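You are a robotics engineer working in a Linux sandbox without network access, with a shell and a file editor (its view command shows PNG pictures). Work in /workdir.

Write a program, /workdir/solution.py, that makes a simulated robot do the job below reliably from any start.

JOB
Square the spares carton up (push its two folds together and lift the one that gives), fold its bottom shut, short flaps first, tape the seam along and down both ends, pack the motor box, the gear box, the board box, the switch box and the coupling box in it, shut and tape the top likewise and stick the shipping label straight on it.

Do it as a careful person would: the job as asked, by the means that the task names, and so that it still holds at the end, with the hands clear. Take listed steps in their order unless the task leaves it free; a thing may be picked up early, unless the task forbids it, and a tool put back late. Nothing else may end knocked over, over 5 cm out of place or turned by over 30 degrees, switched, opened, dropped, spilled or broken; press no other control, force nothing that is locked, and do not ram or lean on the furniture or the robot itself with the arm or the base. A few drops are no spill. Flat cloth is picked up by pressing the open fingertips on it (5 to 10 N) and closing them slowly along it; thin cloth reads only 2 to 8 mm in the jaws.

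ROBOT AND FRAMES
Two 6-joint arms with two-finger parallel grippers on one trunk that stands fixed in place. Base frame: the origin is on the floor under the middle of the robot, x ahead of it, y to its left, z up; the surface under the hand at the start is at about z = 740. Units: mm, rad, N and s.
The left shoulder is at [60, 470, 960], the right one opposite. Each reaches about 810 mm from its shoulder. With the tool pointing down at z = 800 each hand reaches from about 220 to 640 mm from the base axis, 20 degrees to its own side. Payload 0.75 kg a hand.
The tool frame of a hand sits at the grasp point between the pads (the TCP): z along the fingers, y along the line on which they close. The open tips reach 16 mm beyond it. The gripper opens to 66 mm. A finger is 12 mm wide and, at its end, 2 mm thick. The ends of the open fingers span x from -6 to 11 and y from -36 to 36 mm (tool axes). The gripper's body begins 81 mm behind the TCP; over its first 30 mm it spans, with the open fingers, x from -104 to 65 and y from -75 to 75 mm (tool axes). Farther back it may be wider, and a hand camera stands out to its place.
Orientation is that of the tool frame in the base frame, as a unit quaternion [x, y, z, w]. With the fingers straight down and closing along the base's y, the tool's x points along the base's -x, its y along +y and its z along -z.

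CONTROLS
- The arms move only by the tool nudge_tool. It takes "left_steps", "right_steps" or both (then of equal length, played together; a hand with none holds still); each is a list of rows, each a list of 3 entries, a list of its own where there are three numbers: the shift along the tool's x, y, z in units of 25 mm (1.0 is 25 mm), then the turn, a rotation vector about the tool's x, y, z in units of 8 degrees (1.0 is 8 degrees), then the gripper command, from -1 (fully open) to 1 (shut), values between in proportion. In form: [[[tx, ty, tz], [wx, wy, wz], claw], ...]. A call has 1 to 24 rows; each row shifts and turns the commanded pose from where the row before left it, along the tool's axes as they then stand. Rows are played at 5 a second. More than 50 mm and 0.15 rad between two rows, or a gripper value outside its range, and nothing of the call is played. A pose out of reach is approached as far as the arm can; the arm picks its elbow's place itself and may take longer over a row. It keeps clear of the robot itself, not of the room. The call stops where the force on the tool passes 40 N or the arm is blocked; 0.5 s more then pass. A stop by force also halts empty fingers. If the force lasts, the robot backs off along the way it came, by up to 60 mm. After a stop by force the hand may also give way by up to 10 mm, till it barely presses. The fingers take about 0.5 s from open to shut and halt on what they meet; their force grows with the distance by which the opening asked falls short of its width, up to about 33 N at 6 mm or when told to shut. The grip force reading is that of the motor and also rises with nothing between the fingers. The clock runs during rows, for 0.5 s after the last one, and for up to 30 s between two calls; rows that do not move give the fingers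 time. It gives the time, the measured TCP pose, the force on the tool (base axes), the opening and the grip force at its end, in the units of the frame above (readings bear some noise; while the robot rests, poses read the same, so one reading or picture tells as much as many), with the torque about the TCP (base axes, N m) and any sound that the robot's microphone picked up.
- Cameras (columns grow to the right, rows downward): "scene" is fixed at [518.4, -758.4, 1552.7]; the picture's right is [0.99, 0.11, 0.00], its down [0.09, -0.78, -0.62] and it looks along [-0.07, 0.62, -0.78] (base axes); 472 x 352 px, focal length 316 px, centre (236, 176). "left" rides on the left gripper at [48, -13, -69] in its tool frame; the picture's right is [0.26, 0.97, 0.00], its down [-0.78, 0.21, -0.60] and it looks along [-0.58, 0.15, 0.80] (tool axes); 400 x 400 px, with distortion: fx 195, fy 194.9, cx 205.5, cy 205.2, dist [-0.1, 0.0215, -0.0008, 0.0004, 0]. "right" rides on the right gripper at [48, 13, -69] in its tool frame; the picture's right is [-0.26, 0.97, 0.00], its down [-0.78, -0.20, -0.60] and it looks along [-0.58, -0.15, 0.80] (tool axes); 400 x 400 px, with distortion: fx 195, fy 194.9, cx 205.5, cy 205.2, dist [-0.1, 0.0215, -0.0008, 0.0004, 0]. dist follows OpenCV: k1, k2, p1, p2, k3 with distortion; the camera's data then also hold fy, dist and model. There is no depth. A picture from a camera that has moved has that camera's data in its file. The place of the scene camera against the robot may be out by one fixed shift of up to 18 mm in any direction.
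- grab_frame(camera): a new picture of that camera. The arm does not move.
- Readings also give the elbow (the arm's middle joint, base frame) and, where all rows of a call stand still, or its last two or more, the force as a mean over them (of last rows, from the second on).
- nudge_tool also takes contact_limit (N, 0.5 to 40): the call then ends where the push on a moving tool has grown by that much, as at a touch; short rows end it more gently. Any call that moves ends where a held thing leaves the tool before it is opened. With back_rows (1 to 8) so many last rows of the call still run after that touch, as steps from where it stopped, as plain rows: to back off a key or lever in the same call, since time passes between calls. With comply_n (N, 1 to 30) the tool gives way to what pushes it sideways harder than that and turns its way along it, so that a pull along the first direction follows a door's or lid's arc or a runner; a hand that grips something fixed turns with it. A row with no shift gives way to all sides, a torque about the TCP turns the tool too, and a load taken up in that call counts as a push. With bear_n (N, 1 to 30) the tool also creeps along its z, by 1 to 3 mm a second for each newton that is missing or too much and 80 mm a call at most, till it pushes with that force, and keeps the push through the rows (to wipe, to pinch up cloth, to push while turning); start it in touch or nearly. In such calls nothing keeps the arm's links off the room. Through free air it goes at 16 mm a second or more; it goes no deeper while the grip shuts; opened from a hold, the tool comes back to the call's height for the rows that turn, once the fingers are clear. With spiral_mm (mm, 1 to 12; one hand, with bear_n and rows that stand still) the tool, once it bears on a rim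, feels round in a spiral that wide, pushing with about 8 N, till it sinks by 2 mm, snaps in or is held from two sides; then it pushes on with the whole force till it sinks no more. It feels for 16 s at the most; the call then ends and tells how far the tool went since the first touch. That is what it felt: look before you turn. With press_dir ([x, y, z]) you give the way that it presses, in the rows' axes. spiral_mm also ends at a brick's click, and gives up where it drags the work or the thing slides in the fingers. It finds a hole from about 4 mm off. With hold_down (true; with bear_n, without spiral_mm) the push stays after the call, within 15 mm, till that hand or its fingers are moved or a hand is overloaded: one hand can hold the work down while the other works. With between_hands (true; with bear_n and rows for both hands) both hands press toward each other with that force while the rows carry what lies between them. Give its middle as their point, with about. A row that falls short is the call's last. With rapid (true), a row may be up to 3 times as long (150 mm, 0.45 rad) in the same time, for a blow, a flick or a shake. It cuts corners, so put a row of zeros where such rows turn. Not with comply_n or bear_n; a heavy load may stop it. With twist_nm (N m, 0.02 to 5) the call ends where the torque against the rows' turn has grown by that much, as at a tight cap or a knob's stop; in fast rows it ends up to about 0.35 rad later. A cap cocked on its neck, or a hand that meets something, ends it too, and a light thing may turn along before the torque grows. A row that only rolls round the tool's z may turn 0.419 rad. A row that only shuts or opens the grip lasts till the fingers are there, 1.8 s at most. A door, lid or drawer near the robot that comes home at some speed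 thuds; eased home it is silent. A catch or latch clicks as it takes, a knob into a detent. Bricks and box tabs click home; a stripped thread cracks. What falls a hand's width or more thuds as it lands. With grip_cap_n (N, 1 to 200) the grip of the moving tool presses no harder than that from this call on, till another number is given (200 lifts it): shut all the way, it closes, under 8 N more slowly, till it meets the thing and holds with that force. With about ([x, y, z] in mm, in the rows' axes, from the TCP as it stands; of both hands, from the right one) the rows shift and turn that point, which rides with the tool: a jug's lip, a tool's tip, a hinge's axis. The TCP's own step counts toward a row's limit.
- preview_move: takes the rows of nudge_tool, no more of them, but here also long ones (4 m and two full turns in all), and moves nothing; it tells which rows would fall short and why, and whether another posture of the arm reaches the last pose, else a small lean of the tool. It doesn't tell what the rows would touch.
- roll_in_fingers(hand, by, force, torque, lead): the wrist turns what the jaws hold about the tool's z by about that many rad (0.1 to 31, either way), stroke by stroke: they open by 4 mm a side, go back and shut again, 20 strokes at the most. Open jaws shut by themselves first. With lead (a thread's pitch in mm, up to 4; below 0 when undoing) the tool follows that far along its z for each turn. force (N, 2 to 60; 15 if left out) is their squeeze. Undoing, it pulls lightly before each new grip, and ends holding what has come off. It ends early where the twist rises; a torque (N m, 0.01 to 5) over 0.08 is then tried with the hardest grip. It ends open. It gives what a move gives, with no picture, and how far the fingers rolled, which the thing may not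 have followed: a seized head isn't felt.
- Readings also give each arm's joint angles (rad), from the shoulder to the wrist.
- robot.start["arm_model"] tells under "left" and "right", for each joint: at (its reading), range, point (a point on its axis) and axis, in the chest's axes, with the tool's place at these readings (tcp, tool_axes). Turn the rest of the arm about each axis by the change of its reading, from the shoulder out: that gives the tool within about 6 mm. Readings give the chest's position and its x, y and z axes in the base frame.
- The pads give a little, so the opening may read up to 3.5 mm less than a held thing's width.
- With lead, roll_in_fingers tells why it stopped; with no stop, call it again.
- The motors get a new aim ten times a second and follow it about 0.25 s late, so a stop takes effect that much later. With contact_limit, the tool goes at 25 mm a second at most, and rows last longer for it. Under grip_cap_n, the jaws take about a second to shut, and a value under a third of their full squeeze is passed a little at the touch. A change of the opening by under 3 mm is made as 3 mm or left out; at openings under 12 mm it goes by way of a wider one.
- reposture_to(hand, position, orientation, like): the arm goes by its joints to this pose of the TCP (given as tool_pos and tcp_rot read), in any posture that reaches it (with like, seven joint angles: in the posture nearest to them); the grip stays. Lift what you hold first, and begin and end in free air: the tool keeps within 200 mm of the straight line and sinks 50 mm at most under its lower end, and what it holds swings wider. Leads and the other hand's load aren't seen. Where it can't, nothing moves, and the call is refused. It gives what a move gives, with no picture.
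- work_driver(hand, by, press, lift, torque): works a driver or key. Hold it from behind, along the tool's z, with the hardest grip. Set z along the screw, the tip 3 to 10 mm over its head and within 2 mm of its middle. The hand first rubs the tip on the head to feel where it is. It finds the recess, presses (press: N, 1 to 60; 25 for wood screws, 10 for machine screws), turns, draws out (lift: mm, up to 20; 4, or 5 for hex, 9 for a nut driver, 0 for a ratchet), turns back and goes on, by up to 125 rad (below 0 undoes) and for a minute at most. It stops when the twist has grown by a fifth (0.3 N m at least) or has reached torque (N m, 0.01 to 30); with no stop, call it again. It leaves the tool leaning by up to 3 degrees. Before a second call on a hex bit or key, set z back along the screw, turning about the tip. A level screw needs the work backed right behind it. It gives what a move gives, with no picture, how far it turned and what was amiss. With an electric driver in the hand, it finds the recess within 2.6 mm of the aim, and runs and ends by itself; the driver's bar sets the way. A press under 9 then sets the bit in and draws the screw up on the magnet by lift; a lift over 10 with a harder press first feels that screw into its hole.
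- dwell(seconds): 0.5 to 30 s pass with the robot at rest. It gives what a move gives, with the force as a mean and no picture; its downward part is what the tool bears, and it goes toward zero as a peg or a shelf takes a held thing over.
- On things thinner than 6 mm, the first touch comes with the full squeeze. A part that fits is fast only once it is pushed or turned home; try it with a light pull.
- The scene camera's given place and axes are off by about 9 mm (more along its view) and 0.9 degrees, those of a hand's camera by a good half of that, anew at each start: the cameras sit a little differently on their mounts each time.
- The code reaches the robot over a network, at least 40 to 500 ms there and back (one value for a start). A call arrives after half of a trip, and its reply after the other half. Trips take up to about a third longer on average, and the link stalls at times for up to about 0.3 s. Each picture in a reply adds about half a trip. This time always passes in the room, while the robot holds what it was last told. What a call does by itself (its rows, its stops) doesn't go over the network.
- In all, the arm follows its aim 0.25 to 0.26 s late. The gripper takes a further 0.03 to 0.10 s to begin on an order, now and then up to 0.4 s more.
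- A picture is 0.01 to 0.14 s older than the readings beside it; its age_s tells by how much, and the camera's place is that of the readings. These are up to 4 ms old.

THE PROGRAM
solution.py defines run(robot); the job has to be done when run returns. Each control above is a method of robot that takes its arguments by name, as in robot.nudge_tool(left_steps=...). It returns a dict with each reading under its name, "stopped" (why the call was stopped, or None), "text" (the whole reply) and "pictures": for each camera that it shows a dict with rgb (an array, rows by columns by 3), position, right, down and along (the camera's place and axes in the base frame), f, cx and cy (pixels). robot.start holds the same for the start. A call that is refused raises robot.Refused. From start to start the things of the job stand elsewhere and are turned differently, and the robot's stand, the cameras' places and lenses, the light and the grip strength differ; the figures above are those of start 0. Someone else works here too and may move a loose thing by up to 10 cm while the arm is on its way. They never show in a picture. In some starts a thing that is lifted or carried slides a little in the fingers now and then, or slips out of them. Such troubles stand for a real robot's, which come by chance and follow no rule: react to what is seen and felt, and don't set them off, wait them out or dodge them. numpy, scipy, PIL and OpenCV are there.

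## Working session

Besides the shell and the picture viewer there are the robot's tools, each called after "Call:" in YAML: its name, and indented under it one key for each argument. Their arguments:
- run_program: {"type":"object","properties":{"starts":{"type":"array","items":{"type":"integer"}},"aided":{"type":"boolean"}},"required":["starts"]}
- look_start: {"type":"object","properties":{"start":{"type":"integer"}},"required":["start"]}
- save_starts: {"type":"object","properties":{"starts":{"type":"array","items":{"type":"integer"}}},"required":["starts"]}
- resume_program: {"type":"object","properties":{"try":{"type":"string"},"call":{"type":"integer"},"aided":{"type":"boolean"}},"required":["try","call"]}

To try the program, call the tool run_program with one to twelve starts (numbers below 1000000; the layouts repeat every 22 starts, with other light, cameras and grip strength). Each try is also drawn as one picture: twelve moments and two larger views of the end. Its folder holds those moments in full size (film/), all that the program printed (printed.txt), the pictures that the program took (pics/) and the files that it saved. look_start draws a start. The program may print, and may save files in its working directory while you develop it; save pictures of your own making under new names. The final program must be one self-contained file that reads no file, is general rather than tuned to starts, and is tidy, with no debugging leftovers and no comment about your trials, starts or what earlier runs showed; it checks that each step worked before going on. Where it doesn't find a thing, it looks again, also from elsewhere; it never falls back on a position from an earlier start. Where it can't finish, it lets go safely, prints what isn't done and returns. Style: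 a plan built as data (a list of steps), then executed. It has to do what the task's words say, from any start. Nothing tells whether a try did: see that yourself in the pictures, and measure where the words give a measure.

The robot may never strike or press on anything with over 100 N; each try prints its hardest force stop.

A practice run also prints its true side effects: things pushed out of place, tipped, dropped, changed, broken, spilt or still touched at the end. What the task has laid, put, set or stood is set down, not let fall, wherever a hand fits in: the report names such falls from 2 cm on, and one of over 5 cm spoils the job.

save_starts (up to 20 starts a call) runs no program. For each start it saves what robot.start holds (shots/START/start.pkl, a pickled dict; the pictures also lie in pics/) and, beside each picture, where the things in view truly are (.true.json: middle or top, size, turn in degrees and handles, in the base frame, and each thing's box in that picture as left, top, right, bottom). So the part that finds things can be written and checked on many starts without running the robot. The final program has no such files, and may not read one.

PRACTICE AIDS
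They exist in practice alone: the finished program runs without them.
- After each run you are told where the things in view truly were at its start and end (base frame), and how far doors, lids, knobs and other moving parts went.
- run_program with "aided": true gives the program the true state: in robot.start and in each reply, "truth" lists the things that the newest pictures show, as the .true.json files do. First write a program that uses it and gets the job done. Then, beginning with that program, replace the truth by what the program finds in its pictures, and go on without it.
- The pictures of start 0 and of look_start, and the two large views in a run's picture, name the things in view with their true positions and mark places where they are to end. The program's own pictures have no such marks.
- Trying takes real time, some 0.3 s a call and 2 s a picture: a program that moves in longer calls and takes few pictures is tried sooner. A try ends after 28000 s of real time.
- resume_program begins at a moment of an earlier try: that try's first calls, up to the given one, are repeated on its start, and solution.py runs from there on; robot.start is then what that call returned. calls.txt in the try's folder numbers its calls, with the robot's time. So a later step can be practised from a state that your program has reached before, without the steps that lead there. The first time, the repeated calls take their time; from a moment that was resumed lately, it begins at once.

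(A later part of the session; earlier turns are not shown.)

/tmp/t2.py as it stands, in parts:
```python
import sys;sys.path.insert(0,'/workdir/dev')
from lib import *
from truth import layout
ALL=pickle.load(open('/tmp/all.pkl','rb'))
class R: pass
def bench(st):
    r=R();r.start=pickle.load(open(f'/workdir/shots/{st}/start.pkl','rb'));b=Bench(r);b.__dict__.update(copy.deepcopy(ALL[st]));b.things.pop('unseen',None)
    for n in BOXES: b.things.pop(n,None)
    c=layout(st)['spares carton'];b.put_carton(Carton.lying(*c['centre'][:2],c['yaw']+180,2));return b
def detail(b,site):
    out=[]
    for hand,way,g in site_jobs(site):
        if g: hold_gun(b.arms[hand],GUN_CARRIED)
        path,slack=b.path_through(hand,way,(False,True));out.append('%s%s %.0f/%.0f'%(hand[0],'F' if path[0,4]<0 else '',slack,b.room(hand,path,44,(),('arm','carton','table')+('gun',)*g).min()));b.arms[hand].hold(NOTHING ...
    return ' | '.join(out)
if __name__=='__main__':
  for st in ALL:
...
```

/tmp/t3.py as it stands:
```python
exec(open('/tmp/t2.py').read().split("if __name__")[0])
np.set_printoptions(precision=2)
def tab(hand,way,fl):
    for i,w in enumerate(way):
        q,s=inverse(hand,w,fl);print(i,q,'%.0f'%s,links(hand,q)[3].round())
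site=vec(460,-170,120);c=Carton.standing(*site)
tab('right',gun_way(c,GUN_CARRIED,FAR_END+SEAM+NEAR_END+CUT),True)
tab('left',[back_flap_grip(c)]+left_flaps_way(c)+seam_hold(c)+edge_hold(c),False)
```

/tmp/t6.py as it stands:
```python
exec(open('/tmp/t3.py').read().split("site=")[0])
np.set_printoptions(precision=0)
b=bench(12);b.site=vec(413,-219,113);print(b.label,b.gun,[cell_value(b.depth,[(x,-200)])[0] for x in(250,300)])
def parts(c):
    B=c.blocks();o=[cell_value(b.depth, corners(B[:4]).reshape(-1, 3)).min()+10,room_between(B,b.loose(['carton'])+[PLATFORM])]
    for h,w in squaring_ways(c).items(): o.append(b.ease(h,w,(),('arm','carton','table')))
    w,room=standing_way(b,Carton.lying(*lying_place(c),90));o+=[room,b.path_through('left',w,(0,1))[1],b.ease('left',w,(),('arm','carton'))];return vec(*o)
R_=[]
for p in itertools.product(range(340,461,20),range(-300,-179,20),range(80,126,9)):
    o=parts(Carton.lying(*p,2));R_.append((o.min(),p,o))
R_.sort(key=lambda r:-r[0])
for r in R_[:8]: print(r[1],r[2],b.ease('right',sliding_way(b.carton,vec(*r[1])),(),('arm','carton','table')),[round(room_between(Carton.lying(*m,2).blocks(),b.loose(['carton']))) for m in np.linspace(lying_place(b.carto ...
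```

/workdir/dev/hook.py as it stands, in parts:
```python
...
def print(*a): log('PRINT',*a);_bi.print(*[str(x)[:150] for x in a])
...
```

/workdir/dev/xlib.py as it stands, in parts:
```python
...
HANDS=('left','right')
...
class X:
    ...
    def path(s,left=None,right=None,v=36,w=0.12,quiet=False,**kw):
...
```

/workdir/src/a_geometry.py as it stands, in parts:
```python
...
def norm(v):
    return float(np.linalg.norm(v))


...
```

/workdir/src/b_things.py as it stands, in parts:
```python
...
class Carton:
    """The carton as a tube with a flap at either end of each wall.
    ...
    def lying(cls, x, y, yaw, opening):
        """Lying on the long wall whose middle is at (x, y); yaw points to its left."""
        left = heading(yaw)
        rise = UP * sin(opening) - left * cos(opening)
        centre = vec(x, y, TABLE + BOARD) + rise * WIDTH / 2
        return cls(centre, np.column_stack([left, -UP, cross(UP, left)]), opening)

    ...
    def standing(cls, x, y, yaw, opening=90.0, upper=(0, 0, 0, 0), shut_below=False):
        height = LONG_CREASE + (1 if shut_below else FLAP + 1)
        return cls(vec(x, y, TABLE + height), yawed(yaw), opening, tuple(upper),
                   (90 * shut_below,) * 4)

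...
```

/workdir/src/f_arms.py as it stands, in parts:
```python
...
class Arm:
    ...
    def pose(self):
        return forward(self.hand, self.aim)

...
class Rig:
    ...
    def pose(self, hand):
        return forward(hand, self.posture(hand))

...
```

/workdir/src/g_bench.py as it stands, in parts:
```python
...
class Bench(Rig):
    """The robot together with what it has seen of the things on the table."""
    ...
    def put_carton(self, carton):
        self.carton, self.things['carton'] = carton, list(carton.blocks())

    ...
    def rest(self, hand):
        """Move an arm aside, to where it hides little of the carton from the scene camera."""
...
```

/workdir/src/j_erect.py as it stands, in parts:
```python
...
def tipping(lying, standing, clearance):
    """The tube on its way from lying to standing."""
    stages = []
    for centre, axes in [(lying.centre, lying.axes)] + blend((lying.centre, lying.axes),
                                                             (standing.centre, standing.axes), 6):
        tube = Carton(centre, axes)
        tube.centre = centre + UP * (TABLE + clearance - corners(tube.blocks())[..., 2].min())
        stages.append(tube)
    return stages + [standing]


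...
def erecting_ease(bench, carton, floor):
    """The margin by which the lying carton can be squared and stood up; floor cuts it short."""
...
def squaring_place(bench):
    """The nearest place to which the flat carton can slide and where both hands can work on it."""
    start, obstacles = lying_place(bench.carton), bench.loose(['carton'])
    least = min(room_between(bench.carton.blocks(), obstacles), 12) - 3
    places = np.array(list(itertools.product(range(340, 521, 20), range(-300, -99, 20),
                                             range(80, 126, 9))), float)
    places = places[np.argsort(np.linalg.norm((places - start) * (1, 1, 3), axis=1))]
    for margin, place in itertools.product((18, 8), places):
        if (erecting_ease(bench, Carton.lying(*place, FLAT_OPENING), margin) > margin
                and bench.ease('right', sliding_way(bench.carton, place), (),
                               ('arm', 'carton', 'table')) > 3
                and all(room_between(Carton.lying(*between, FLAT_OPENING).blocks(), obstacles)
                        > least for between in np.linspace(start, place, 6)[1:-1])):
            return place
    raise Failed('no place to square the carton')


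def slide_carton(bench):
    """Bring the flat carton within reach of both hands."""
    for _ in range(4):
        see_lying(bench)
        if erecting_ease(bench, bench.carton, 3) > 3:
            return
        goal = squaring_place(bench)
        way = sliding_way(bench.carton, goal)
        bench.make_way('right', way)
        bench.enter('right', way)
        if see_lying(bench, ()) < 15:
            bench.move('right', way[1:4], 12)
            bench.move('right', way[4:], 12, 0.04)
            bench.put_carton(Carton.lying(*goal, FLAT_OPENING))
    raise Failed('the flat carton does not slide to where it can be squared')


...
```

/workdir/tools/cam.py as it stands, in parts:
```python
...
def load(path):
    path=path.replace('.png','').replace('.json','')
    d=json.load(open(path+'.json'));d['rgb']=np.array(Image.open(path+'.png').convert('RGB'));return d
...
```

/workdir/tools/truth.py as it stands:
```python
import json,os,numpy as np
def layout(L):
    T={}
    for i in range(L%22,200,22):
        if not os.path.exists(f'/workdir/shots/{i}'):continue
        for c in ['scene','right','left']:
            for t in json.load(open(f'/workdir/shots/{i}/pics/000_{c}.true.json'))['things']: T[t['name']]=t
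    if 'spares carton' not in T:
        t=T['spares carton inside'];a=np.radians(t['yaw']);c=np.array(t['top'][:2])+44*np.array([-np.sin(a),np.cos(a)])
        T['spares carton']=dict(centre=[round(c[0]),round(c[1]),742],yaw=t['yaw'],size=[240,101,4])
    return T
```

```bash
cd /workdir; python - <<'E'
def sub(f,a,b):
    s=open(f).read();assert s.count(a)==1,(f,a,s.count(a));open(f,'w').write(s.replace(a,b))
f='src/j_erect.py'
sub(f,"    return stages + [standing]\n","    return stages[:-1] + [replace(standing, centre=standing.centre + UP * 12), standing]\n")
sub(f,"itertools.product((18, 8), places)","itertools.product((12, 6), places)")
sub(f,"if erecting_ease(bench, bench.carton, 3) > 3:","if erecting_ease(bench, bench.carton, 2) > 2:")
E
python /tmp/t6.py | head -4;  python /tmp/t2.py | grep flat
cat > dev/mock.py <<'E'
"kinematic dry run: the robot goes where it is told, vision returns the guess"
import sys;sys.path.insert(0,'/workdir/dev')
from lib import *
from truth import layout
ALL=pickle.load(open('/tmp/all.pkl','rb'))
class Refused(Exception): pass
class Robot:
    Refused=Refused
    def __init__(s,st): s.start=pickle.load(open(f'/workdir/shots/{st}/start.pkl','rb'));s.t=0;s.n=0;s.rep=0
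    def read(s):
        r=dict(s.start,time=s.t,stopped=None,text='');s.n+=1
        for h,a in s.b.arms.items():
            r[f'{h}_joint angles']=np.insert(a.aim*MIRROR[h],2,0).tolist();r[f'{h}_finger_gap']=max(a.gap,s.width.get(h,3))
        return r
    width={}
    def nudge_tool(s,**k):
        n=max(len(v) for kk,v in k.items() if kk.endswith('steps'));s.t+=n*.2+.8
        for h,a in s.b.arms.items():
            if f'{h}_steps' in k:
                assert 1<=len(k[f'{h}_steps'])<=24
                d=norm(a.command[0]-a.pose[0])
                if d>55: print('   command',round(d),'off',h)
        return s.read()
    def reposture_to(s,**k): s.t+=2.2;s.rep+=1;return s.read()
    def grab_frame(s,**k): s.t+=.3;return s.read()
def see(s,make,guess,spread,*a,**k): s.put_carton(make(vec(*guess)));s.robot.t+=.5;return vec(*guess)
Bench.see_carton=see
Bench.see_box=lambda s,*a:True
Rig.look=lambda s,c:None
_take=take_box
def take_box(b,h,n,c): b.robot.width={h:c.width-1};_take(b,h,n,c)
_set=set_box_down
def set_box_down(b,h,n,c): _set(b,h,n,c);b.robot.width={}
def bench(st):
    r=Robot(st);b=r.b=Bench(r);b.__dict__.update(copy.deepcopy(ALL[st]));b.things.pop('unseen',None)
    c=layout(st)['spares carton'];b.put_carton(Carton.lying(*c['centre'][:2],c['yaw']+180,2));b.gun_home=b.gun
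    for h in HANDS: b.rest(h)
    return b
if os.path.exists('/workdir/dev/mock2.py'): exec(open('/workdir/dev/mock2.py').read())
if __name__=='__main__':
  for st in map(int,sys.argv[1:]) if sys.argv[1:] else ALL:
    b=bench(st);out=[]
    for step in PLAN[2:]:
        t,c=b.robot.t,time.time()
        try: step.action(b,*step.arguments)
        except Failed as e:
            import traceback;out.append(f'FAILED {step.purpose}: {e} '+' '.join(f'{f.name}:{f.lineno}' for f in traceback.extract_tb(e.__traceback__)[1:]));break
        out.append('%s %.0f/%.0f'%(step.action.__name__[:5],b.robot.t-t,time.time()-c))
    print(st,*out,'| total %.0f calls %d rep %d'%(b.robot.t,b.robot.n,b.robot.rep))
E
python dev/mock.py
```

```text
[543. -44.  11.] [ 477. -744.   11.] [np.float64(-15.0), np.float64(40.0)]
(340, -260, 98) [23.  9. 33. 81. 30.  9.  5.] 86.85813728713418 [-3, 30, 61, 57, 53, 64]
(340, -240, 89) [34. 19. 30. 66. 23. 16.  5.] 85.3813175277269 [-3, 36, 71, 52, 41, 46]
(340, -180, 98) [23.  9. 31. 82. 28. 17.  5.] 102.58975899188168 [-3, 45, 41, 19, 34, 49]
    flat [ 420. -255.  109.] ease -1 [ 460. -220.   98.] 0.7s
    flat [ 418. -255.   96.] ease 5 None 0.0s
    flat [ 447. -242.   74.] ease -1079 [ 440. -200.   89.] 0.2s
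    flat [ 441. -346.   92.] ease -69 [ 460. -220.   98.] 0.9s
    flat [ 479. -377.  110.] ease -119 no place to square the carton 5.9s
    flat [ 361. -123.  111.] ease -0 [ 460. -140.   98.] 1.9s
    flat [ 503. -168.   91.] ease 3 [ 480. -160.   89.] 0.1s
    flat [ 520. -334.   71.] ease -958 [ 460. -220.   98.] 0.4s
0 FAILED clear the boxes off the work place: the fingers did not close on the motor box park_box:161 carry_box:116 take_box:86 | total 22 calls 9 rep 2
2 FAILED clear the boxes off the work place: the fingers did not close on the motor box park_box:161 carry_box:116 take_box:86 | total 19 calls 9 rep 2
5 FAILED clear the boxes off the work place: the fingers did not close on the switch box park_box:161 carry_box:116 take_box:86 | total 19 calls 9 rep 2
10 FAILED clear the boxes off the work place: the fingers did not close on the motor box park_box:161 carry_box:116 take_box:86 | total 17 calls 9 rep 2
12 FAILED clear the boxes off the work place: the fingers did not close on the gear box park_box:161 carry_box:116 take_box:86 | total 18 calls 9 rep 2
15 FAILED clear the boxes off the work place: the fingers did not close on the coupling box park_box:161 carry_box:116 take_box:86 | total 22 calls 10 rep 2
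16 FAILED clear the boxes off the work place: the fingers did not close on the motor box park_box:161 carry_box:116 take_box:86 | total 21 calls 9 rep 2
21 FAILED clear the boxes off the work place: the fingers did not close on the motor box park_box:161 carry_box:116 take_box:86 | total 18 calls 9 rep 2
```

```bash
cd /workdir; ls; ls src dev tools; wc -l src/*; cat dev/mock.py; cat dev/mk.py; cat dev/hook.py
```

```text
dev
pics
runs
shots
solution.py
src
start0
tools
v
dev:
b.py
cl.py
e1.py
e10.py
e11.py
e12.py
e13.py
e14.py
e15.py
e16.py
e17.py
e18.py
e19.py
e2.py
e20.py
e21.py
e22.py
e23.py
e24.py
e25.py
e26.py
e27.py
e28.py
e29.py
e3.py
e30.py
e31.py
e32.py
e33.py
e4.py
e40.py
e5.py
e6.py
e7.py
e8.py
e9.py
geo.py
gunlib.py
hook.py
lib.py
mk.py
mock.py
p
stand.py
xlib.py

src:
a_geometry.py
b_things.py
c_vision.py
d_calibration.py
e_survey.py
f_arms.py
g_bench.py
h_prepare.py
i_boxes.py
j_erect.py
k_closing.py
l_taping.py
m_flip.py
y_site.py
z_plan.py

tools:
cam.py
jerr.py
jerr2.py
jfit.py
k.py
kfit.py
kfit2.py
kfit3.py
m.py
mont.py
plot.py
pnp.py
pnp2.py
top.py
truth.py
  301 src/a_geometry.py
  146 src/b_things.py
  224 src/c_vision.py
  133 src/d_calibration.py
  158 src/e_survey.py
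  257 src/f_arms.py
  116 src/g_bench.py
   83 src/h_prepare.py
  170 src/i_boxes.py
  188 src/j_erect.py
  107 src/k_closing.py
   42 src/l_taping.py
   28 src/m_flip.py
   42 src/y_site.py
   56 src/z_plan.py
 2051 total
"kinematic dry run: the robot goes where it is told, vision returns the guess"
import sys;sys.path.insert(0,'/workdir/dev')
from lib import *
from truth import layout
ALL=pickle.load(open('/tmp/all.pkl','rb'))
class Refused(Exception): pass
class Robot:
    Refused=Refused
    def __init__(s,st): s.start=pickle.load(open(f'/workdir/shots/{st}/start.pkl','rb'));s.t=0;s.n=0;s.rep=0
    def read(s):
        r=dict(s.start,time=s.t,stopped=None,text='');s.n+=1
        for h,a in s.b.arms.items():
            r[f'{h}_joint angles']=np.insert(a.aim*MIRROR[h],2,0).tolist();r[f'{h}_finger_gap']=max(a.gap,s.width.get(h,3))
        return r
    width={}
    def nudge_tool(s,**k):
        n=max(len(v) for kk,v in k.items() if kk.endswith('steps'));s.t+=n*.2+.8
        for h,a in s.b.arms.items():
            if f'{h}_steps' in k:
                assert 1<=len(k[f'{h}_steps'])<=24
                d=norm(a.command[0]-a.pose[0])
                if d>55: print('   command',round(d),'off',h)
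        return s.read()
    def reposture_to(s,**k): s.t+=2.2;s.rep+=1;return s.read()
    def grab_frame(s,**k): s.t+=.3;return s.read()
def see(s,make,guess,spread,*a,**k): s.put_carton(make(vec(*guess)));s.robot.t+=.5;return vec(*guess)
Bench.see_carton=see
Bench.see_box=lambda s,*a:True
Rig.look=lambda s,c:None
_take=take_box
def take_box(b,h,n,c): b.robot.width={h:c.width-1};_take(b,h,n,c)
_set=set_box_down
def set_box_down(b,h,n,c): _set(b,h,n,c);b.robot.width={}
def bench(st):
    r=Robot(st);b=r.b=Bench(r);b.__dict__.update(copy.deepcopy(ALL[st]));b.things.pop('unseen',None)
    c=layout(st)['spares carton'];b.put_carton(Carton.lying(*c['centre'][:2],c['yaw']+180,2));b.gun_home=b.gun
    for h in HANDS: b.rest(h)
    return b
if os.path.exists('/workdir/dev/mock2.py'): exec(open('/workdir/dev/mock2.py').read())
if __name__=='__main__':
  for st in map(int,sys.argv[1:]) if sys.argv[1:] else ALL:
    b=bench(st);out=[]
    for step in PLAN[2:]:
        t,c=b.robot.t,time.time()
        try: step.action(b,*step.arguments)
        except Failed as e:
            import traceback;out.append(f'FAILED {step.purpose}: {e} '+' '.join(f'{f.name}:{f.lineno}' for f in traceback.extract_tb(e.__traceback__)[1:]));break
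        out.append('%s %.0f/%.0f'%(step.action.__name__[:5],b.robot.t-t,time.time()-c))
    print(st,*out,'| total %.0f calls %d rep %d'%(b.robot.t,b.robot.n,b.robot.rep))
"python dev/mk.py [experiment.py]: builds solution.py; with an argument, the logging hook and the experiment are appended"
import glob,sys,pickle,os,json
src=''.join(open(f).read() for f in sorted(glob.glob('/workdir/src/*.py')))
if len(sys.argv)>1:
    if not os.path.exists('/workdir/dev/starts.json'):
        json.dump({s:pickle.load(open(f'/workdir/shots/{s}/start.pkl','rb'))['pictures']['scene']['position'] for s in range(80)},open('/workdir/dev/starts.json','w'),default=list)
    src+='\n\nSTARTS='+open('/workdir/dev/starts.json').read()+'\n'+open('/workdir/dev/hook.py').read()+open(sys.argv[1]).read()
compile(src,'solution.py','exec');open('/workdir/solution.py','w').write(src);print(len(src.split('\n')),'lines')
# ---- development hook: logs to log.txt
import sys as _sys,pickle as _pickle,traceback as _tb,time as _time,json as _json,builtins as _bi
_LOG=[];_N=[0];_B=[None];SNAP=set();START=-1;_TRUTH={}
np.set_printoptions(precision=1,suppress=True,linewidth=200)
def log(*a): _LOG.append(' '.join(str(x) for x in a))
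def print(*a): log('PRINT',*a);_bi.print(*[str(x)[:150] for x in a])
def _where():
    f=_sys._getframe(2);out=[]
    while f:
        n=f.f_code.co_name
        if n in('perform','run'): break
        if n not in('call','play','together','move','shift','_call','_look','<listcomp>','_see','inner'): out.append(f'{n}:{f.f_lineno}')
        f=f.f_back
    return out
def _short(n): return n.replace('spares carton','').replace(' bottom flap','B').replace(' top flap','T').replace(' wall','W').strip()
def _truth(reply,what='spares'):
    T=reply.get('truth') or []
    _TRUTH.update({t['name']:t for t in T});out=[]
    for t in sorted(T,key=lambda t:t['name']):
        if what in t['name'] and 'inside' not in t['name']:
            if 'now' in t:
                if abs(t['now'])>1.5: out.append(f"{_short(t['name'])} {t['now']:.0f}")
            else: out.append(f"{_short(t['name'])} {[round(c) for c in t.get('centre',t.get('top',[]))]} y{t.get('yaw')} t{t.get('tilt')}")
    return '; '.join(out)
class _Proxy:
    def __init__(s,r): s.r=r;s.start=r.start;s.Refused=r.Refused
    def __getattr__(s,n):
        def inner(**k):
            x=getattr(s.r,n)(**k);_N[0]+=1;s.last=x
            for l in x['text'].split('\n'):
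                if 'heard' in l: log('   >>',l[:150],'t',x['time'])
            return x
        return inner
_call0=Rig.call
def _call(s,control,hands,**k):
    w=_where()
    try: _call0(s,control,hands,**k)
    except Failed as e:
        log(f'#{_N[0]} STOP {w[:3]} {e}');raise
    if not w[0].startswith(('travel','reposture')):
        log(f"#{_N[0]} t{s.reading['time']:.0f} {' '.join(w[:2])}",*[f"| {h[0]} lag {s.lag(h)} r{np.degrees(norm(spin_of(s.pose(h)[1].T@s.arms[h].pose[1]))):.0f} g{s.gap(h):.1f} F{s.arms[h].force}" for h in hands])
        if any(x.split(':')[0] in SNAP for x in w): snap(s)
Rig.call=_call
def snap(s,what='spares',camera='scene'):
    x=s.robot.grab_frame(camera=camera);log(f'    snap {_N[0]}:',_truth(x,what))
_look0=Rig.look
def _look(s,camera):
    v=_look0(s,camera);_truth(s.robot.last);return v
Rig.look=_look
_see0=Bench.see_carton
def _see(s,make,guess,spread,*a,**k):
    try: v=_see0(s,make,guess,spread,*a,**k)
    except Failed: log(f'  #{_N[0]} see FAILED guess',vec(*guess),'| truth',_truth(s.robot.last));raise
    c=s.carton;m,o=c.wall('front')[:2];log(f'  #{_N[0]} see',vec(*guess),'->',v,'front',m+o*2,'| truth',_truth(s.robot.last));return v
Bench.see_carton=_see
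_perform0=perform
def perform(bench,step):
    _B[0]=bench;t=_time.process_time();log(f"== {step.purpose} {step.arguments} call {_N[0]} t{bench.reading['time']:.0f}")
    ok=_perform0(bench,step);log(f'   cpu {_time.process_time()-t:.0f} site',bench.site)
    state={k:v for k,v in bench.__dict__.items() if k not in('robot','reading','arms','calibration','carton')}
    state.update(arms={h:a.__dict__ for h,a in bench.arms.items()},calibration=bench.calibration.__dict__,carton=bench.carton and bench.carton.__dict__,truth=dict(_TRUTH))
    _pickle.dump(state,open(f'state{_N[0]:04d}.pkl','wb'));return ok
_run0=run
def experiment(start): pass
def run(robot):
    global START
    p=vec(*robot.start['pictures']['scene']['position']) if 'scene' in robot.start.get('pictures',{}) else vec(0,0,0)
    START=next((int(s) for s,q in STARTS.items() if norm(p-q)<.01),-1);log('START',START);experiment(START)
    try: _run0(_Proxy(robot))
    except Exception: log(_tb.format_exc());_bi.print(_tb.format_exc()[-600:])
    finally: open('log.txt','w').write('\n'.join(_LOG)+'\n')
```

```bash
cd /workdir; cat src/a_geometry.py src/b_things.py
```

```text
"""Erect, tape, pack, close and label the spares carton with two arms.

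Lengths are in mm. Joint angles are in rad, all other angles in degrees.
A pose is (position, axes), with the frame's axes as the columns of a matrix.
"""
import copy
import itertools
from dataclasses import dataclass, replace

import cv2
import numpy as np
from scipy.ndimage import map_coordinates, uniform_filter1d
from scipy.optimize import least_squares
from scipy.spatial.transform import Rotation

HANDS = ('left', 'right')
OTHER = {'left': 'right', 'right': 'left'}
TABLE = 740.0
UP = np.array([0.0, 0.0, 1.0])
SIGNS = np.array(list(itertools.product((-1.0, 1.0), repeat=3)))
LATTICE = np.array(list(itertools.product((-1.0, 0.0, 1.0), repeat=3)))


class Failed(Exception):
    """A step did not have the result it should have."""


class Slipped(Failed):
    """A held thing has left the fingers."""


# ---------------------------------------------------------------- geometry

def vec(*values):
    return np.array(values, float)


def norm(v):
    return float(np.linalg.norm(v))


def unit(v):
    return np.asarray(v, float) / norm(v)


def cross(a, b):
    return vec(a[1] * b[2] - a[2] * b[1], a[2] * b[0] - a[0] * b[2], a[0] * b[1] - a[1] * b[0])


def sin(degrees):
    return np.sin(np.radians(degrees))


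def cos(degrees):
    return np.cos(np.radians(degrees))


def heading(yaw, dip=0.0):
    """Unit vector along the compass angle yaw, pointing down by dip."""
    return vec(cos(yaw) * cos(dip), sin(yaw) * cos(dip), -sin(dip))


def bearing(v):
    return float(np.degrees(np.arctan2(v[1], v[0])))


def ramp(value, zero, one):
    return np.clip((value - zero) / (one - zero), 0, 1)


def turn(axis, rad):
    """Rotation about coordinate axis 0, 1 or 2; rad may be an array."""
    i, j = (axis + 1) % 3, (axis + 2) % 3
    m = np.zeros(np.shape(rad) + (3, 3))
    m[..., axis, axis] = 1
    m[..., i, i] = m[..., j, j] = np.cos(rad)
    m[..., j, i] = np.sin(rad)
    m[..., i, j] = -m[..., j, i]
    return m


def yawed(yaw):
    return turn(2, np.radians(yaw))


def spin(rotation_vector):
    return cv2.Rodrigues(np.array(rotation_vector, float))[0]


def spin_of(axes):
    return Rotation.from_matrix(axes).as_rotvec()


def axes_zx(z, x):
    z = unit(z)
    x = unit(x - z * (x @ z))
    return np.column_stack([x, cross(z, x), z])


def axes_zy(z, y):
    z = unit(z)
    y = unit(y - z * (y @ z))
    return np.column_stack([cross(y, z), y, z])


def compose(a, b):
    return a[0] + a[1] @ b[0], a[1] @ b[1]


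def invert(a):
    return -a[1].T @ a[0], a[1].T


def shifted(pose, shift):
    return (pose[0] + shift,) + tuple(pose[1:])


def between(a, b, stride, swing):
    """Poses from a (left out) to b, at most stride mm and swing rad apart."""
    return blend(a, b, step_count(a, b, stride, swing))


def step_count(a, b, stride, swing):
    need = max(norm(b[0] - a[0]) / stride, norm(spin_of(a[1].T @ b[1])) / swing)
    return max(1, int(np.ceil(need - 1e-6)))


def blend(a, b, count):
    twist = spin_of(a[1].T @ b[1])
    return [(a[0] + (b[0] - a[0]) * t, a[1] @ spin(twist * t))
            for t in np.arange(1, count + 1) / count]


def block(centre, axes, size):
    """A cuboid as four rows: its centre and its three half edges."""
    return np.vstack([centre, (axes * np.asarray(size, float) / 2).T])


def corners(blocks):
    blocks = np.asarray(blocks)
    return blocks[..., :1, :] + SIGNS @ blocks[..., 1:, :]


def room_to_blocks(balls, blocks):
    """Distance of each ball (x, y, z, radius) from the nearest block."""
    blocks = np.asarray(blocks)
    half = np.linalg.norm(blocks[:, 1:], axis=2)
    edges = blocks[:, 1:] / half[..., None]
    along = (balls[..., :3] @ edges.reshape(-1, 3).T).reshape(balls.shape[:-1] + half.shape)
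    out = np.abs(along - np.einsum('nij,nj->ni', edges, blocks[:, 0])) - half
    distance = np.linalg.norm(np.maximum(out, 0), axis=-1) + np.minimum(out.max(-1), 0)
    return distance.min(-1) - balls[..., 3]


def room_between(blocks, others):
    """Distance between two sets of blocks, going by points spread over them."""
    def spread(parts):
        points = np.asarray(parts)[:, :1] + LATTICE @ np.asarray(parts)[:, 1:]
        return np.insert(points.reshape(-1, 3), 3, 0, axis=1)
    return min(room_to_blocks(spread(blocks), others).min(),
               room_to_blocks(spread(others), blocks).min())


def room_to_balls(balls, others):
    """Distance of each ball from the nearest of the other balls."""
    a, b = balls[..., :3], others[:, :3]
    square = (a * a).sum(-1)[..., None] + (b * b).sum(-1) - 2 * a @ b.T
    return (np.sqrt(np.maximum(square, 0)) - others[:, 3]).min(-1) - balls[..., 3]


# -------------------------------------------------------------- kinematics

SHOULDER = {'left': vec(60, 470, 960), 'right': vec(60, -470, 960)}
MIRROR = {'left': vec(-1, 1, 1, -1, 1, -1), 'right': np.ones(6)}
CAMERA = {'left': vec(48, -13, -69), 'right': vec(48, 13, -69)}
UPPER_ARM, FOREARM, HAND_LENGTH, CRANK = 305.9, 300.0, 199.7, 0.1974
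REACH = 600.0
LOWEST = vec(-3.054, -1.815, 0.035, -3.054, -1.833, -3.054)
HIGHEST = vec(3.054, 1.222, 3.107, 3.054, 2.199, 3.054)
TOOL_IN_WRIST = np.array([[0, 0, 1.0], [0, 1, 0], [-1, 0, 0]])
OPEN, SHUT = 66.0, 0.0
TIP = 16.0
FINGER_SHAPE = vec(-1.6, 8.3, 0, 2, -24.8, 21.4, 6.4, 29.4)
PLATFORM = block(vec(-120, 0, 783), np.eye(3), (600, 1400, 100))


def joints(reading, hand):
    angles = reading[f'{hand}_joint angles']
    return vec(*angles[:2], *angles[3:]) * MIRROR[hand]


def links(hand, q):
    """Tool position and axes, elbow, wrist and joint axes; q may be a stack of postures."""
    q = np.asarray(q, float)
    waist = turn(2, q[..., 0])
    elbow = SHOULDER[hand] + (waist @ turn(1, q[..., 1] + CRANK))[..., 2] * UPPER_ARM
    forearm = waist @ turn(1, q[..., 1] + q[..., 2] - np.pi / 2)
    wrist = elbow + forearm[..., 0] * FOREARM
    rolled = forearm @ turn(0, q[..., 3])
    axes = rolled @ turn(1, q[..., 4]) @ turn(0, q[..., 5]) @ TOOL_IN_WRIST
    hinges = (waist[..., 2], waist[..., 1], waist[..., 1], forearm[..., 0], rolled[..., 1],
              axes[..., 2])
    return wrist + axes[..., 2] * HAND_LENGTH, axes, elbow, wrist, hinges


def forward(hand, q):
    return links(hand, q)[:2]


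def inverse(hand, pose, flipped):
    """Joint angles for a tool pose, and how far the wrist is from the shoulder."""
    wrist = pose[0] - pose[1][:, 2] * HAND_LENGTH - SHOULDER[hand]
    span = norm(wrist)
    length = np.clip(span, 20, UPPER_ARM + FOREARM - 1e-6)
    slope = np.arctan2(np.hypot(wrist[0], wrist[1]), wrist[2])
    inner = np.arccos((UPPER_ARM ** 2 + length ** 2 - FOREARM ** 2) / (2 * UPPER_ARM * length))
    outer = np.arccos((FOREARM ** 2 + length ** 2 - UPPER_ARM ** 2) / (2 * FOREARM * length))
    waist, shoulder = np.arctan2(wrist[1], wrist[0]), slope - inner - CRANK
    elbow = slope + outer - shoulder
    rest = (turn(2, waist) @ turn(1, shoulder + elbow - np.pi / 2)).T @ pose[1] @ TOOL_IN_WRIST.T
    side = -1 if flipped else 1
    bend = side * np.arccos(np.clip(rest[0, 0], -1, 1))
    roll = np.arctan2(side * rest[1, 0], -side * rest[2, 0])
    twist = np.arctan2(side * rest[0, 1], side * rest[0, 2])
    return vec(waist, shoulder, elbow, roll, bend, twist), span


def follow(hand, poses, flipped, offset):
    """Postures along straight moves through the poses, and about how many mm they have to spare."""
    fine = [poses[0]] + [p for a, b in zip(poses, poses[1:]) for p in between(a, b, 30, 0.15)]
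    path, spans = zip(*(inverse(hand, pose, flipped) for pose in fine))
    path = np.array(path)
    jump = np.abs(np.diff(path, axis=0)).max(initial=0)
    read = path - offset
    spare = min((read - LOWEST).min() - 0.03, (HIGHEST - read).min() - 0.03,
                np.abs(read[:, 4]).min() - 0.12, 0.8 - jump)
    return path, min(spare * 200, REACH - max(spans))


def joint_torques(hand, q, forces):
    """Joint torques (N m) of forces given as (point, force, number of joints that bear it)."""
    _, _, elbow, wrist, hinges = links(hand, q)
    pivots = [SHOULDER[hand]] * 2 + [elbow] + [wrist] * 3
    torque = np.zeros(6)
    for point, force, count in forces:
        for j in range(count):
            torque[j] += cross(point - pivots[j], force) @ hinges[j] / 1000
    return torque


def hand_balls(hand, gap):
    """The gripper as balls in its tool frame; the first FINGER_BALLS are the fingers."""
    balls = []
    for z, side in itertools.product((13, 4, -6, -18, -32, -46, -62), (-1, 1)):
        share = min(1, (TIP - z) / 64)
        radius = 1 + 10 * share
        spread = (6 + 22 * share if z > -55 else 19) - radius
        balls += [(x + 1, side * (gap / 2 + 6 * share + radius), z, radius + 1)
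                  for x in (-spread, 0, spread)]
    balls += [(x, y, -91, 15) for x in (-7, 7) for y in np.linspace(-63, 63, 7)]
    balls += [(-8, 0, -122, 28), (-8, 0, -150, 28), (0, 0, -180, 26), (0, 0, -200, 28),
              (-45, 0, -115, 20), (-62, 0, -110, 21), (-82, 0, -107, 27),
              (30, CAMERA[hand][1], -84, 9), (49, CAMERA[hand][1], -75, 14)]
    return np.array(balls, float)


FINGER_BALLS = 42
FOREARM_BALLS = np.array([(0.12, 36), (0.25, 38), (0.38, 30), (0.5, 26), (0.62, 26), (0.75, 30),
                          (0.88, 36), (1, 40)])
UPPER_ARM_BALLS = np.array([(0.15, 36), (0.3, 36), (0.45, 36), (0.6, 36), (0.75, 36), (0.9, 40)])


def arm_balls(hand, q, on_tool):
    """The whole arm as balls in the base frame, beginning with the balls on_tool."""
    position, axes, elbow, wrist, _ = (np.asarray(part) for part in links(hand, q))
    centres = [position[..., None, :] + on_tool[:, :3] @ np.swapaxes(axes, -1, -2)]
    for start, end, balls in ((wrist, elbow, FOREARM_BALLS),
                              (elbow, SHOULDER[hand], UPPER_ARM_BALLS)):
        centres.append(start[..., None, :] + balls[:, :1] * (end - start)[..., None, :])
    centres = np.concatenate(centres, axis=-2)
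    radii = np.concatenate([on_tool[:, 3], FOREARM_BALLS[:, 1], UPPER_ARM_BALLS[:, 1]])
    radii = np.broadcast_to(radii[:, None], centres.shape[:-1] + (1,))
    return np.concatenate([centres, radii], axis=-1)


def touching(point, normal, axes, gap, across=0.0):
    """Waypoint that sets the fingers' end (across: along the jaws' line) on a face."""
    corner = np.interp(axes[:, 0] @ normal, (-0.2, 0.2), FINGER_SHAPE[1::-1])
    return point - axes @ vec(corner, across, TIP), axes, gap


def pushing(waypoint, force):
    return tuple(waypoint[:3]) + (force,)


def force_of(waypoint):
    return waypoint[3] if len(waypoint) > 3 else np.zeros(3)


def drawn_back(waypoint, distance, gap):
    return waypoint[0] - waypoint[1][:, 2] * distance, waypoint[1], gap


# ------------------------------------------------------------------ things

BOXES = {'motor box': ('blue', (92, 48, 46)), 'gear box': ('yellow', (62, 50, 32)),
         'board box': ('green', (75, 50, 22)), 'switch box': ('red', (56, 40, 26)),
         'coupling box': ('white', (56, 38, 30))}
LENGTH, WIDTH, BOARD, FLAP = 240.0, 170.0, 4.0, 86.0
LONG_CREASE, SHORT_CREASE = 50.5, 46.5
SIDES = ('left', 'right', 'front', 'back')
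FEEDER_SIZE, LABEL_SIZE, LABEL_AHEAD = (118, 120, 75), (114, 76), 25.0


@dataclass
class Carton:
    """The carton as a tube with a flap at either end of each wall.

    Its axes run toward the left (short) wall, toward the front (long) wall and along the tube,
    toward the upper flaps. The flaps' angles are in the order of SIDES; 90 is shut.
    """
    centre: np.ndarray
    axes: np.ndarray
    opening: float = 90.0
    upper: tuple = (0, 0, 0, 0)
    lower: tuple = (0, 0, 0, 0)

    @classmethod
    def lying(cls, x, y, yaw, opening):
        """Lying on the long wall whose middle is at (x, y); yaw points to its left."""
        left = heading(yaw)
        rise = UP * sin(opening) - left * cos(opening)
        centre = vec(x, y, TABLE + BOARD) + rise * WIDTH / 2
        return cls(centre, np.column_stack([left, -UP, cross(UP, left)]), opening)

    @classmethod
    def standing(cls, x, y, yaw, opening=90.0, upper=(0, 0, 0, 0), shut_below=False):
        height = LONG_CREASE + (1 if shut_below else FLAP + 1)
        return cls(vec(x, y, TABLE + height), yawed(yaw), opening, tuple(upper),
                   (90 * shut_below,) * 4)

    @property
    def yaw(self):
        return bearing(self.axes[:, 0])

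    def wall(self, side):
        """Middle of a wall's inner face, its outward normal, direction, length and half height."""
        left, front, _ = self.axes.T
        across = front * sin(self.opening) + left * cos(self.opening)
        if side in ('left', 'right'):
            sign = 1 if side == 'left' else -1
            outward = sign * (left * sin(self.opening) - front * cos(self.opening))
            return self.centre + sign * left * LENGTH / 2, outward, across, WIDTH, SHORT_CREASE
        sign = 1 if side == 'front' else -1
        return self.centre + sign * across * WIDTH / 2, sign * front, left, LENGTH, LONG_CREASE

    def blocks(self):
        """The four walls, then the upper and the lower flaps."""
        walls, flaps, axis = [], {1: [], -1: []}, self.axes[:, 2]
        for side, upper, lower in zip(SIDES, self.upper, self.lower):
            middle, outward, along, length, half = self.wall(side)
            walls.append([middle + outward * BOARD / 2, along * length / 2, axis * half,
                          outward * BOARD / 2])
            for end, angle in ((1, upper), (-1, lower)):
                radial = end * axis * cos(angle) - outward * sin(angle)
                face = outward * cos(angle) + end * axis * sin(angle)
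                crease = middle + outward * BOARD / 2 + end * axis * (half - sin(angle))
                flaps[end].append([crease + radial * FLAP / 2, along * (length / 2 - 3),
                                   radial * FLAP / 2, face * BOARD / 2])
        return np.array(walls + flaps[1] + flaps[-1])

    def opened(self, opening):
        """The same tube with another opening and its back wall where it is."""
        other = replace(self, opening=opening)
        return replace(other, centre=self.centre + self.wall('back')[0] - other.wall('back')[0])

    def folded(self, **angles):
        return replace(self, upper=tuple(angles.get(s, a) for s, a in zip(SIDES, self.upper)))

    def at(self, left, front, above):
        """A point given along the carton's axes, from the middle of its shut upper face."""
        return self.centre + self.axes @ vec(left, front, above + LONG_CREASE + 1)

    def flap(self, side, angle, along, radius):
        """A point inside an upper flap, with the flap's radial, normal and crease directions."""
        middle, outward, crease, _, half = self.wall(side)
        axis = self.axes[:, 2]
        radial = axis * cos(angle) - outward * sin(angle)
        point = middle + outward * BOARD / 2 + axis * half + crease * along + radial * radius
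        return point, radial, outward * cos(angle) + axis * sin(angle), crease

    def pinch(self, side, angle, along, lean, gap=SHUT, radius=70):
        """Waypoint that holds a flap by its faces; the hand leans along the crease."""
        point, radial, _, crease = self.flap(side, angle, along, radius)
        return point, axes_zx(-radial * cos(lean) - crease * sin(lean), crease), gap

    def press(self, side, angle, along, radius, axes, gap=SHUT, across=0.0):
        """Waypoint with a fingertip that holds a flap at a fold angle against its spring."""
        point, radial, normal, _ = self.flap(side, angle, along, radius)
        spring = self.wall(side)[3] * (0.39 + 0.0238 * angle) / radius * (angle >= 0)
        return pushing(touching(point + normal * BOARD / 2, normal, axes, gap, across),
                       -spring * (normal + 0.4 * cos(angle) * radial))

    def stroke(self, side, angle, along, lean, tilt, gap, radius=56):
        """Waypoint with the hand as in a pinch at angle tilt and its outer tip on the flap."""
        axes = self.pinch(side, tilt, along, lean)[1]
        outer = np.sign(axes[:, 1] @ self.flap(side, tilt, along, radius)[2])
        return self.press(side, angle, along, radius, axes, gap, outer * gap / 2)


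def box_block(size, x, y, yaw, floor=TABLE):
    return block(vec(x, y, floor + size[2] / 2), yawed(yaw), size)


def label_block(x, y, yaw):
    """The label on its feeder; yaw points from the free end to the feeder's back."""
    return box_block(LABEL_SIZE + (0.4,), x, y, yaw, TABLE + FEEDER_SIZE[2])


def feeder_block(x, y, yaw):
    return box_block(FEEDER_SIZE, *(vec(x, y, 0) + heading(yaw) * LABEL_AHEAD)[:2], yaw)


# The tape gun's frame: x from the handle to the roller, z along the roll's axle.
GUN_HEIGHT = 29.0
ROLL, ROLLER = vec(38, 7.5, 0), vec(141.5, -50.5, 0)
HANDLE = block(vec(-89, -17, 0), np.eye(3), (128, 22, 32))
HUB = np.array([ROLL + heading(a) * 37 + UP * 26 for a in range(0, 360, 15)])
GUN_BALLS = np.array(
    [(*ROLLER[:2], z, 12) for z in (-14, 0, 14)]
    + [(*(ROLL + heading(a) * 40)[:2], z, 15) for a in range(0, 360, 30) for z in (-12, 12)]
    + [(x, -17, 0, 16) for x in np.linspace(-140, -30, 7)]
    + [(x, y, z, 10) for x, y in ((128, -22), (110, -35), (110, -10)) for z in (-18, 18)], float)


def gun_lying(x, y, yaw):
    return vec(x, y, TABLE + GUN_HEIGHT), yawed(yaw)


def gun_red_parts(pose):
    return [pose[0] + part @ pose[1].T for part in (corners(HANDLE), HUB)]


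def gun_blocks(pose):
    parts = (HANDLE, block(ROLL, np.eye(3), (110, 110, 58)),
             block(vec(122, -32, 0), np.eye(3), (64, 62, 58)))
    return [np.vstack([pose[0] + pose[1] @ part[0], part[1:] @ pose[1].T]) for part in parts]
```

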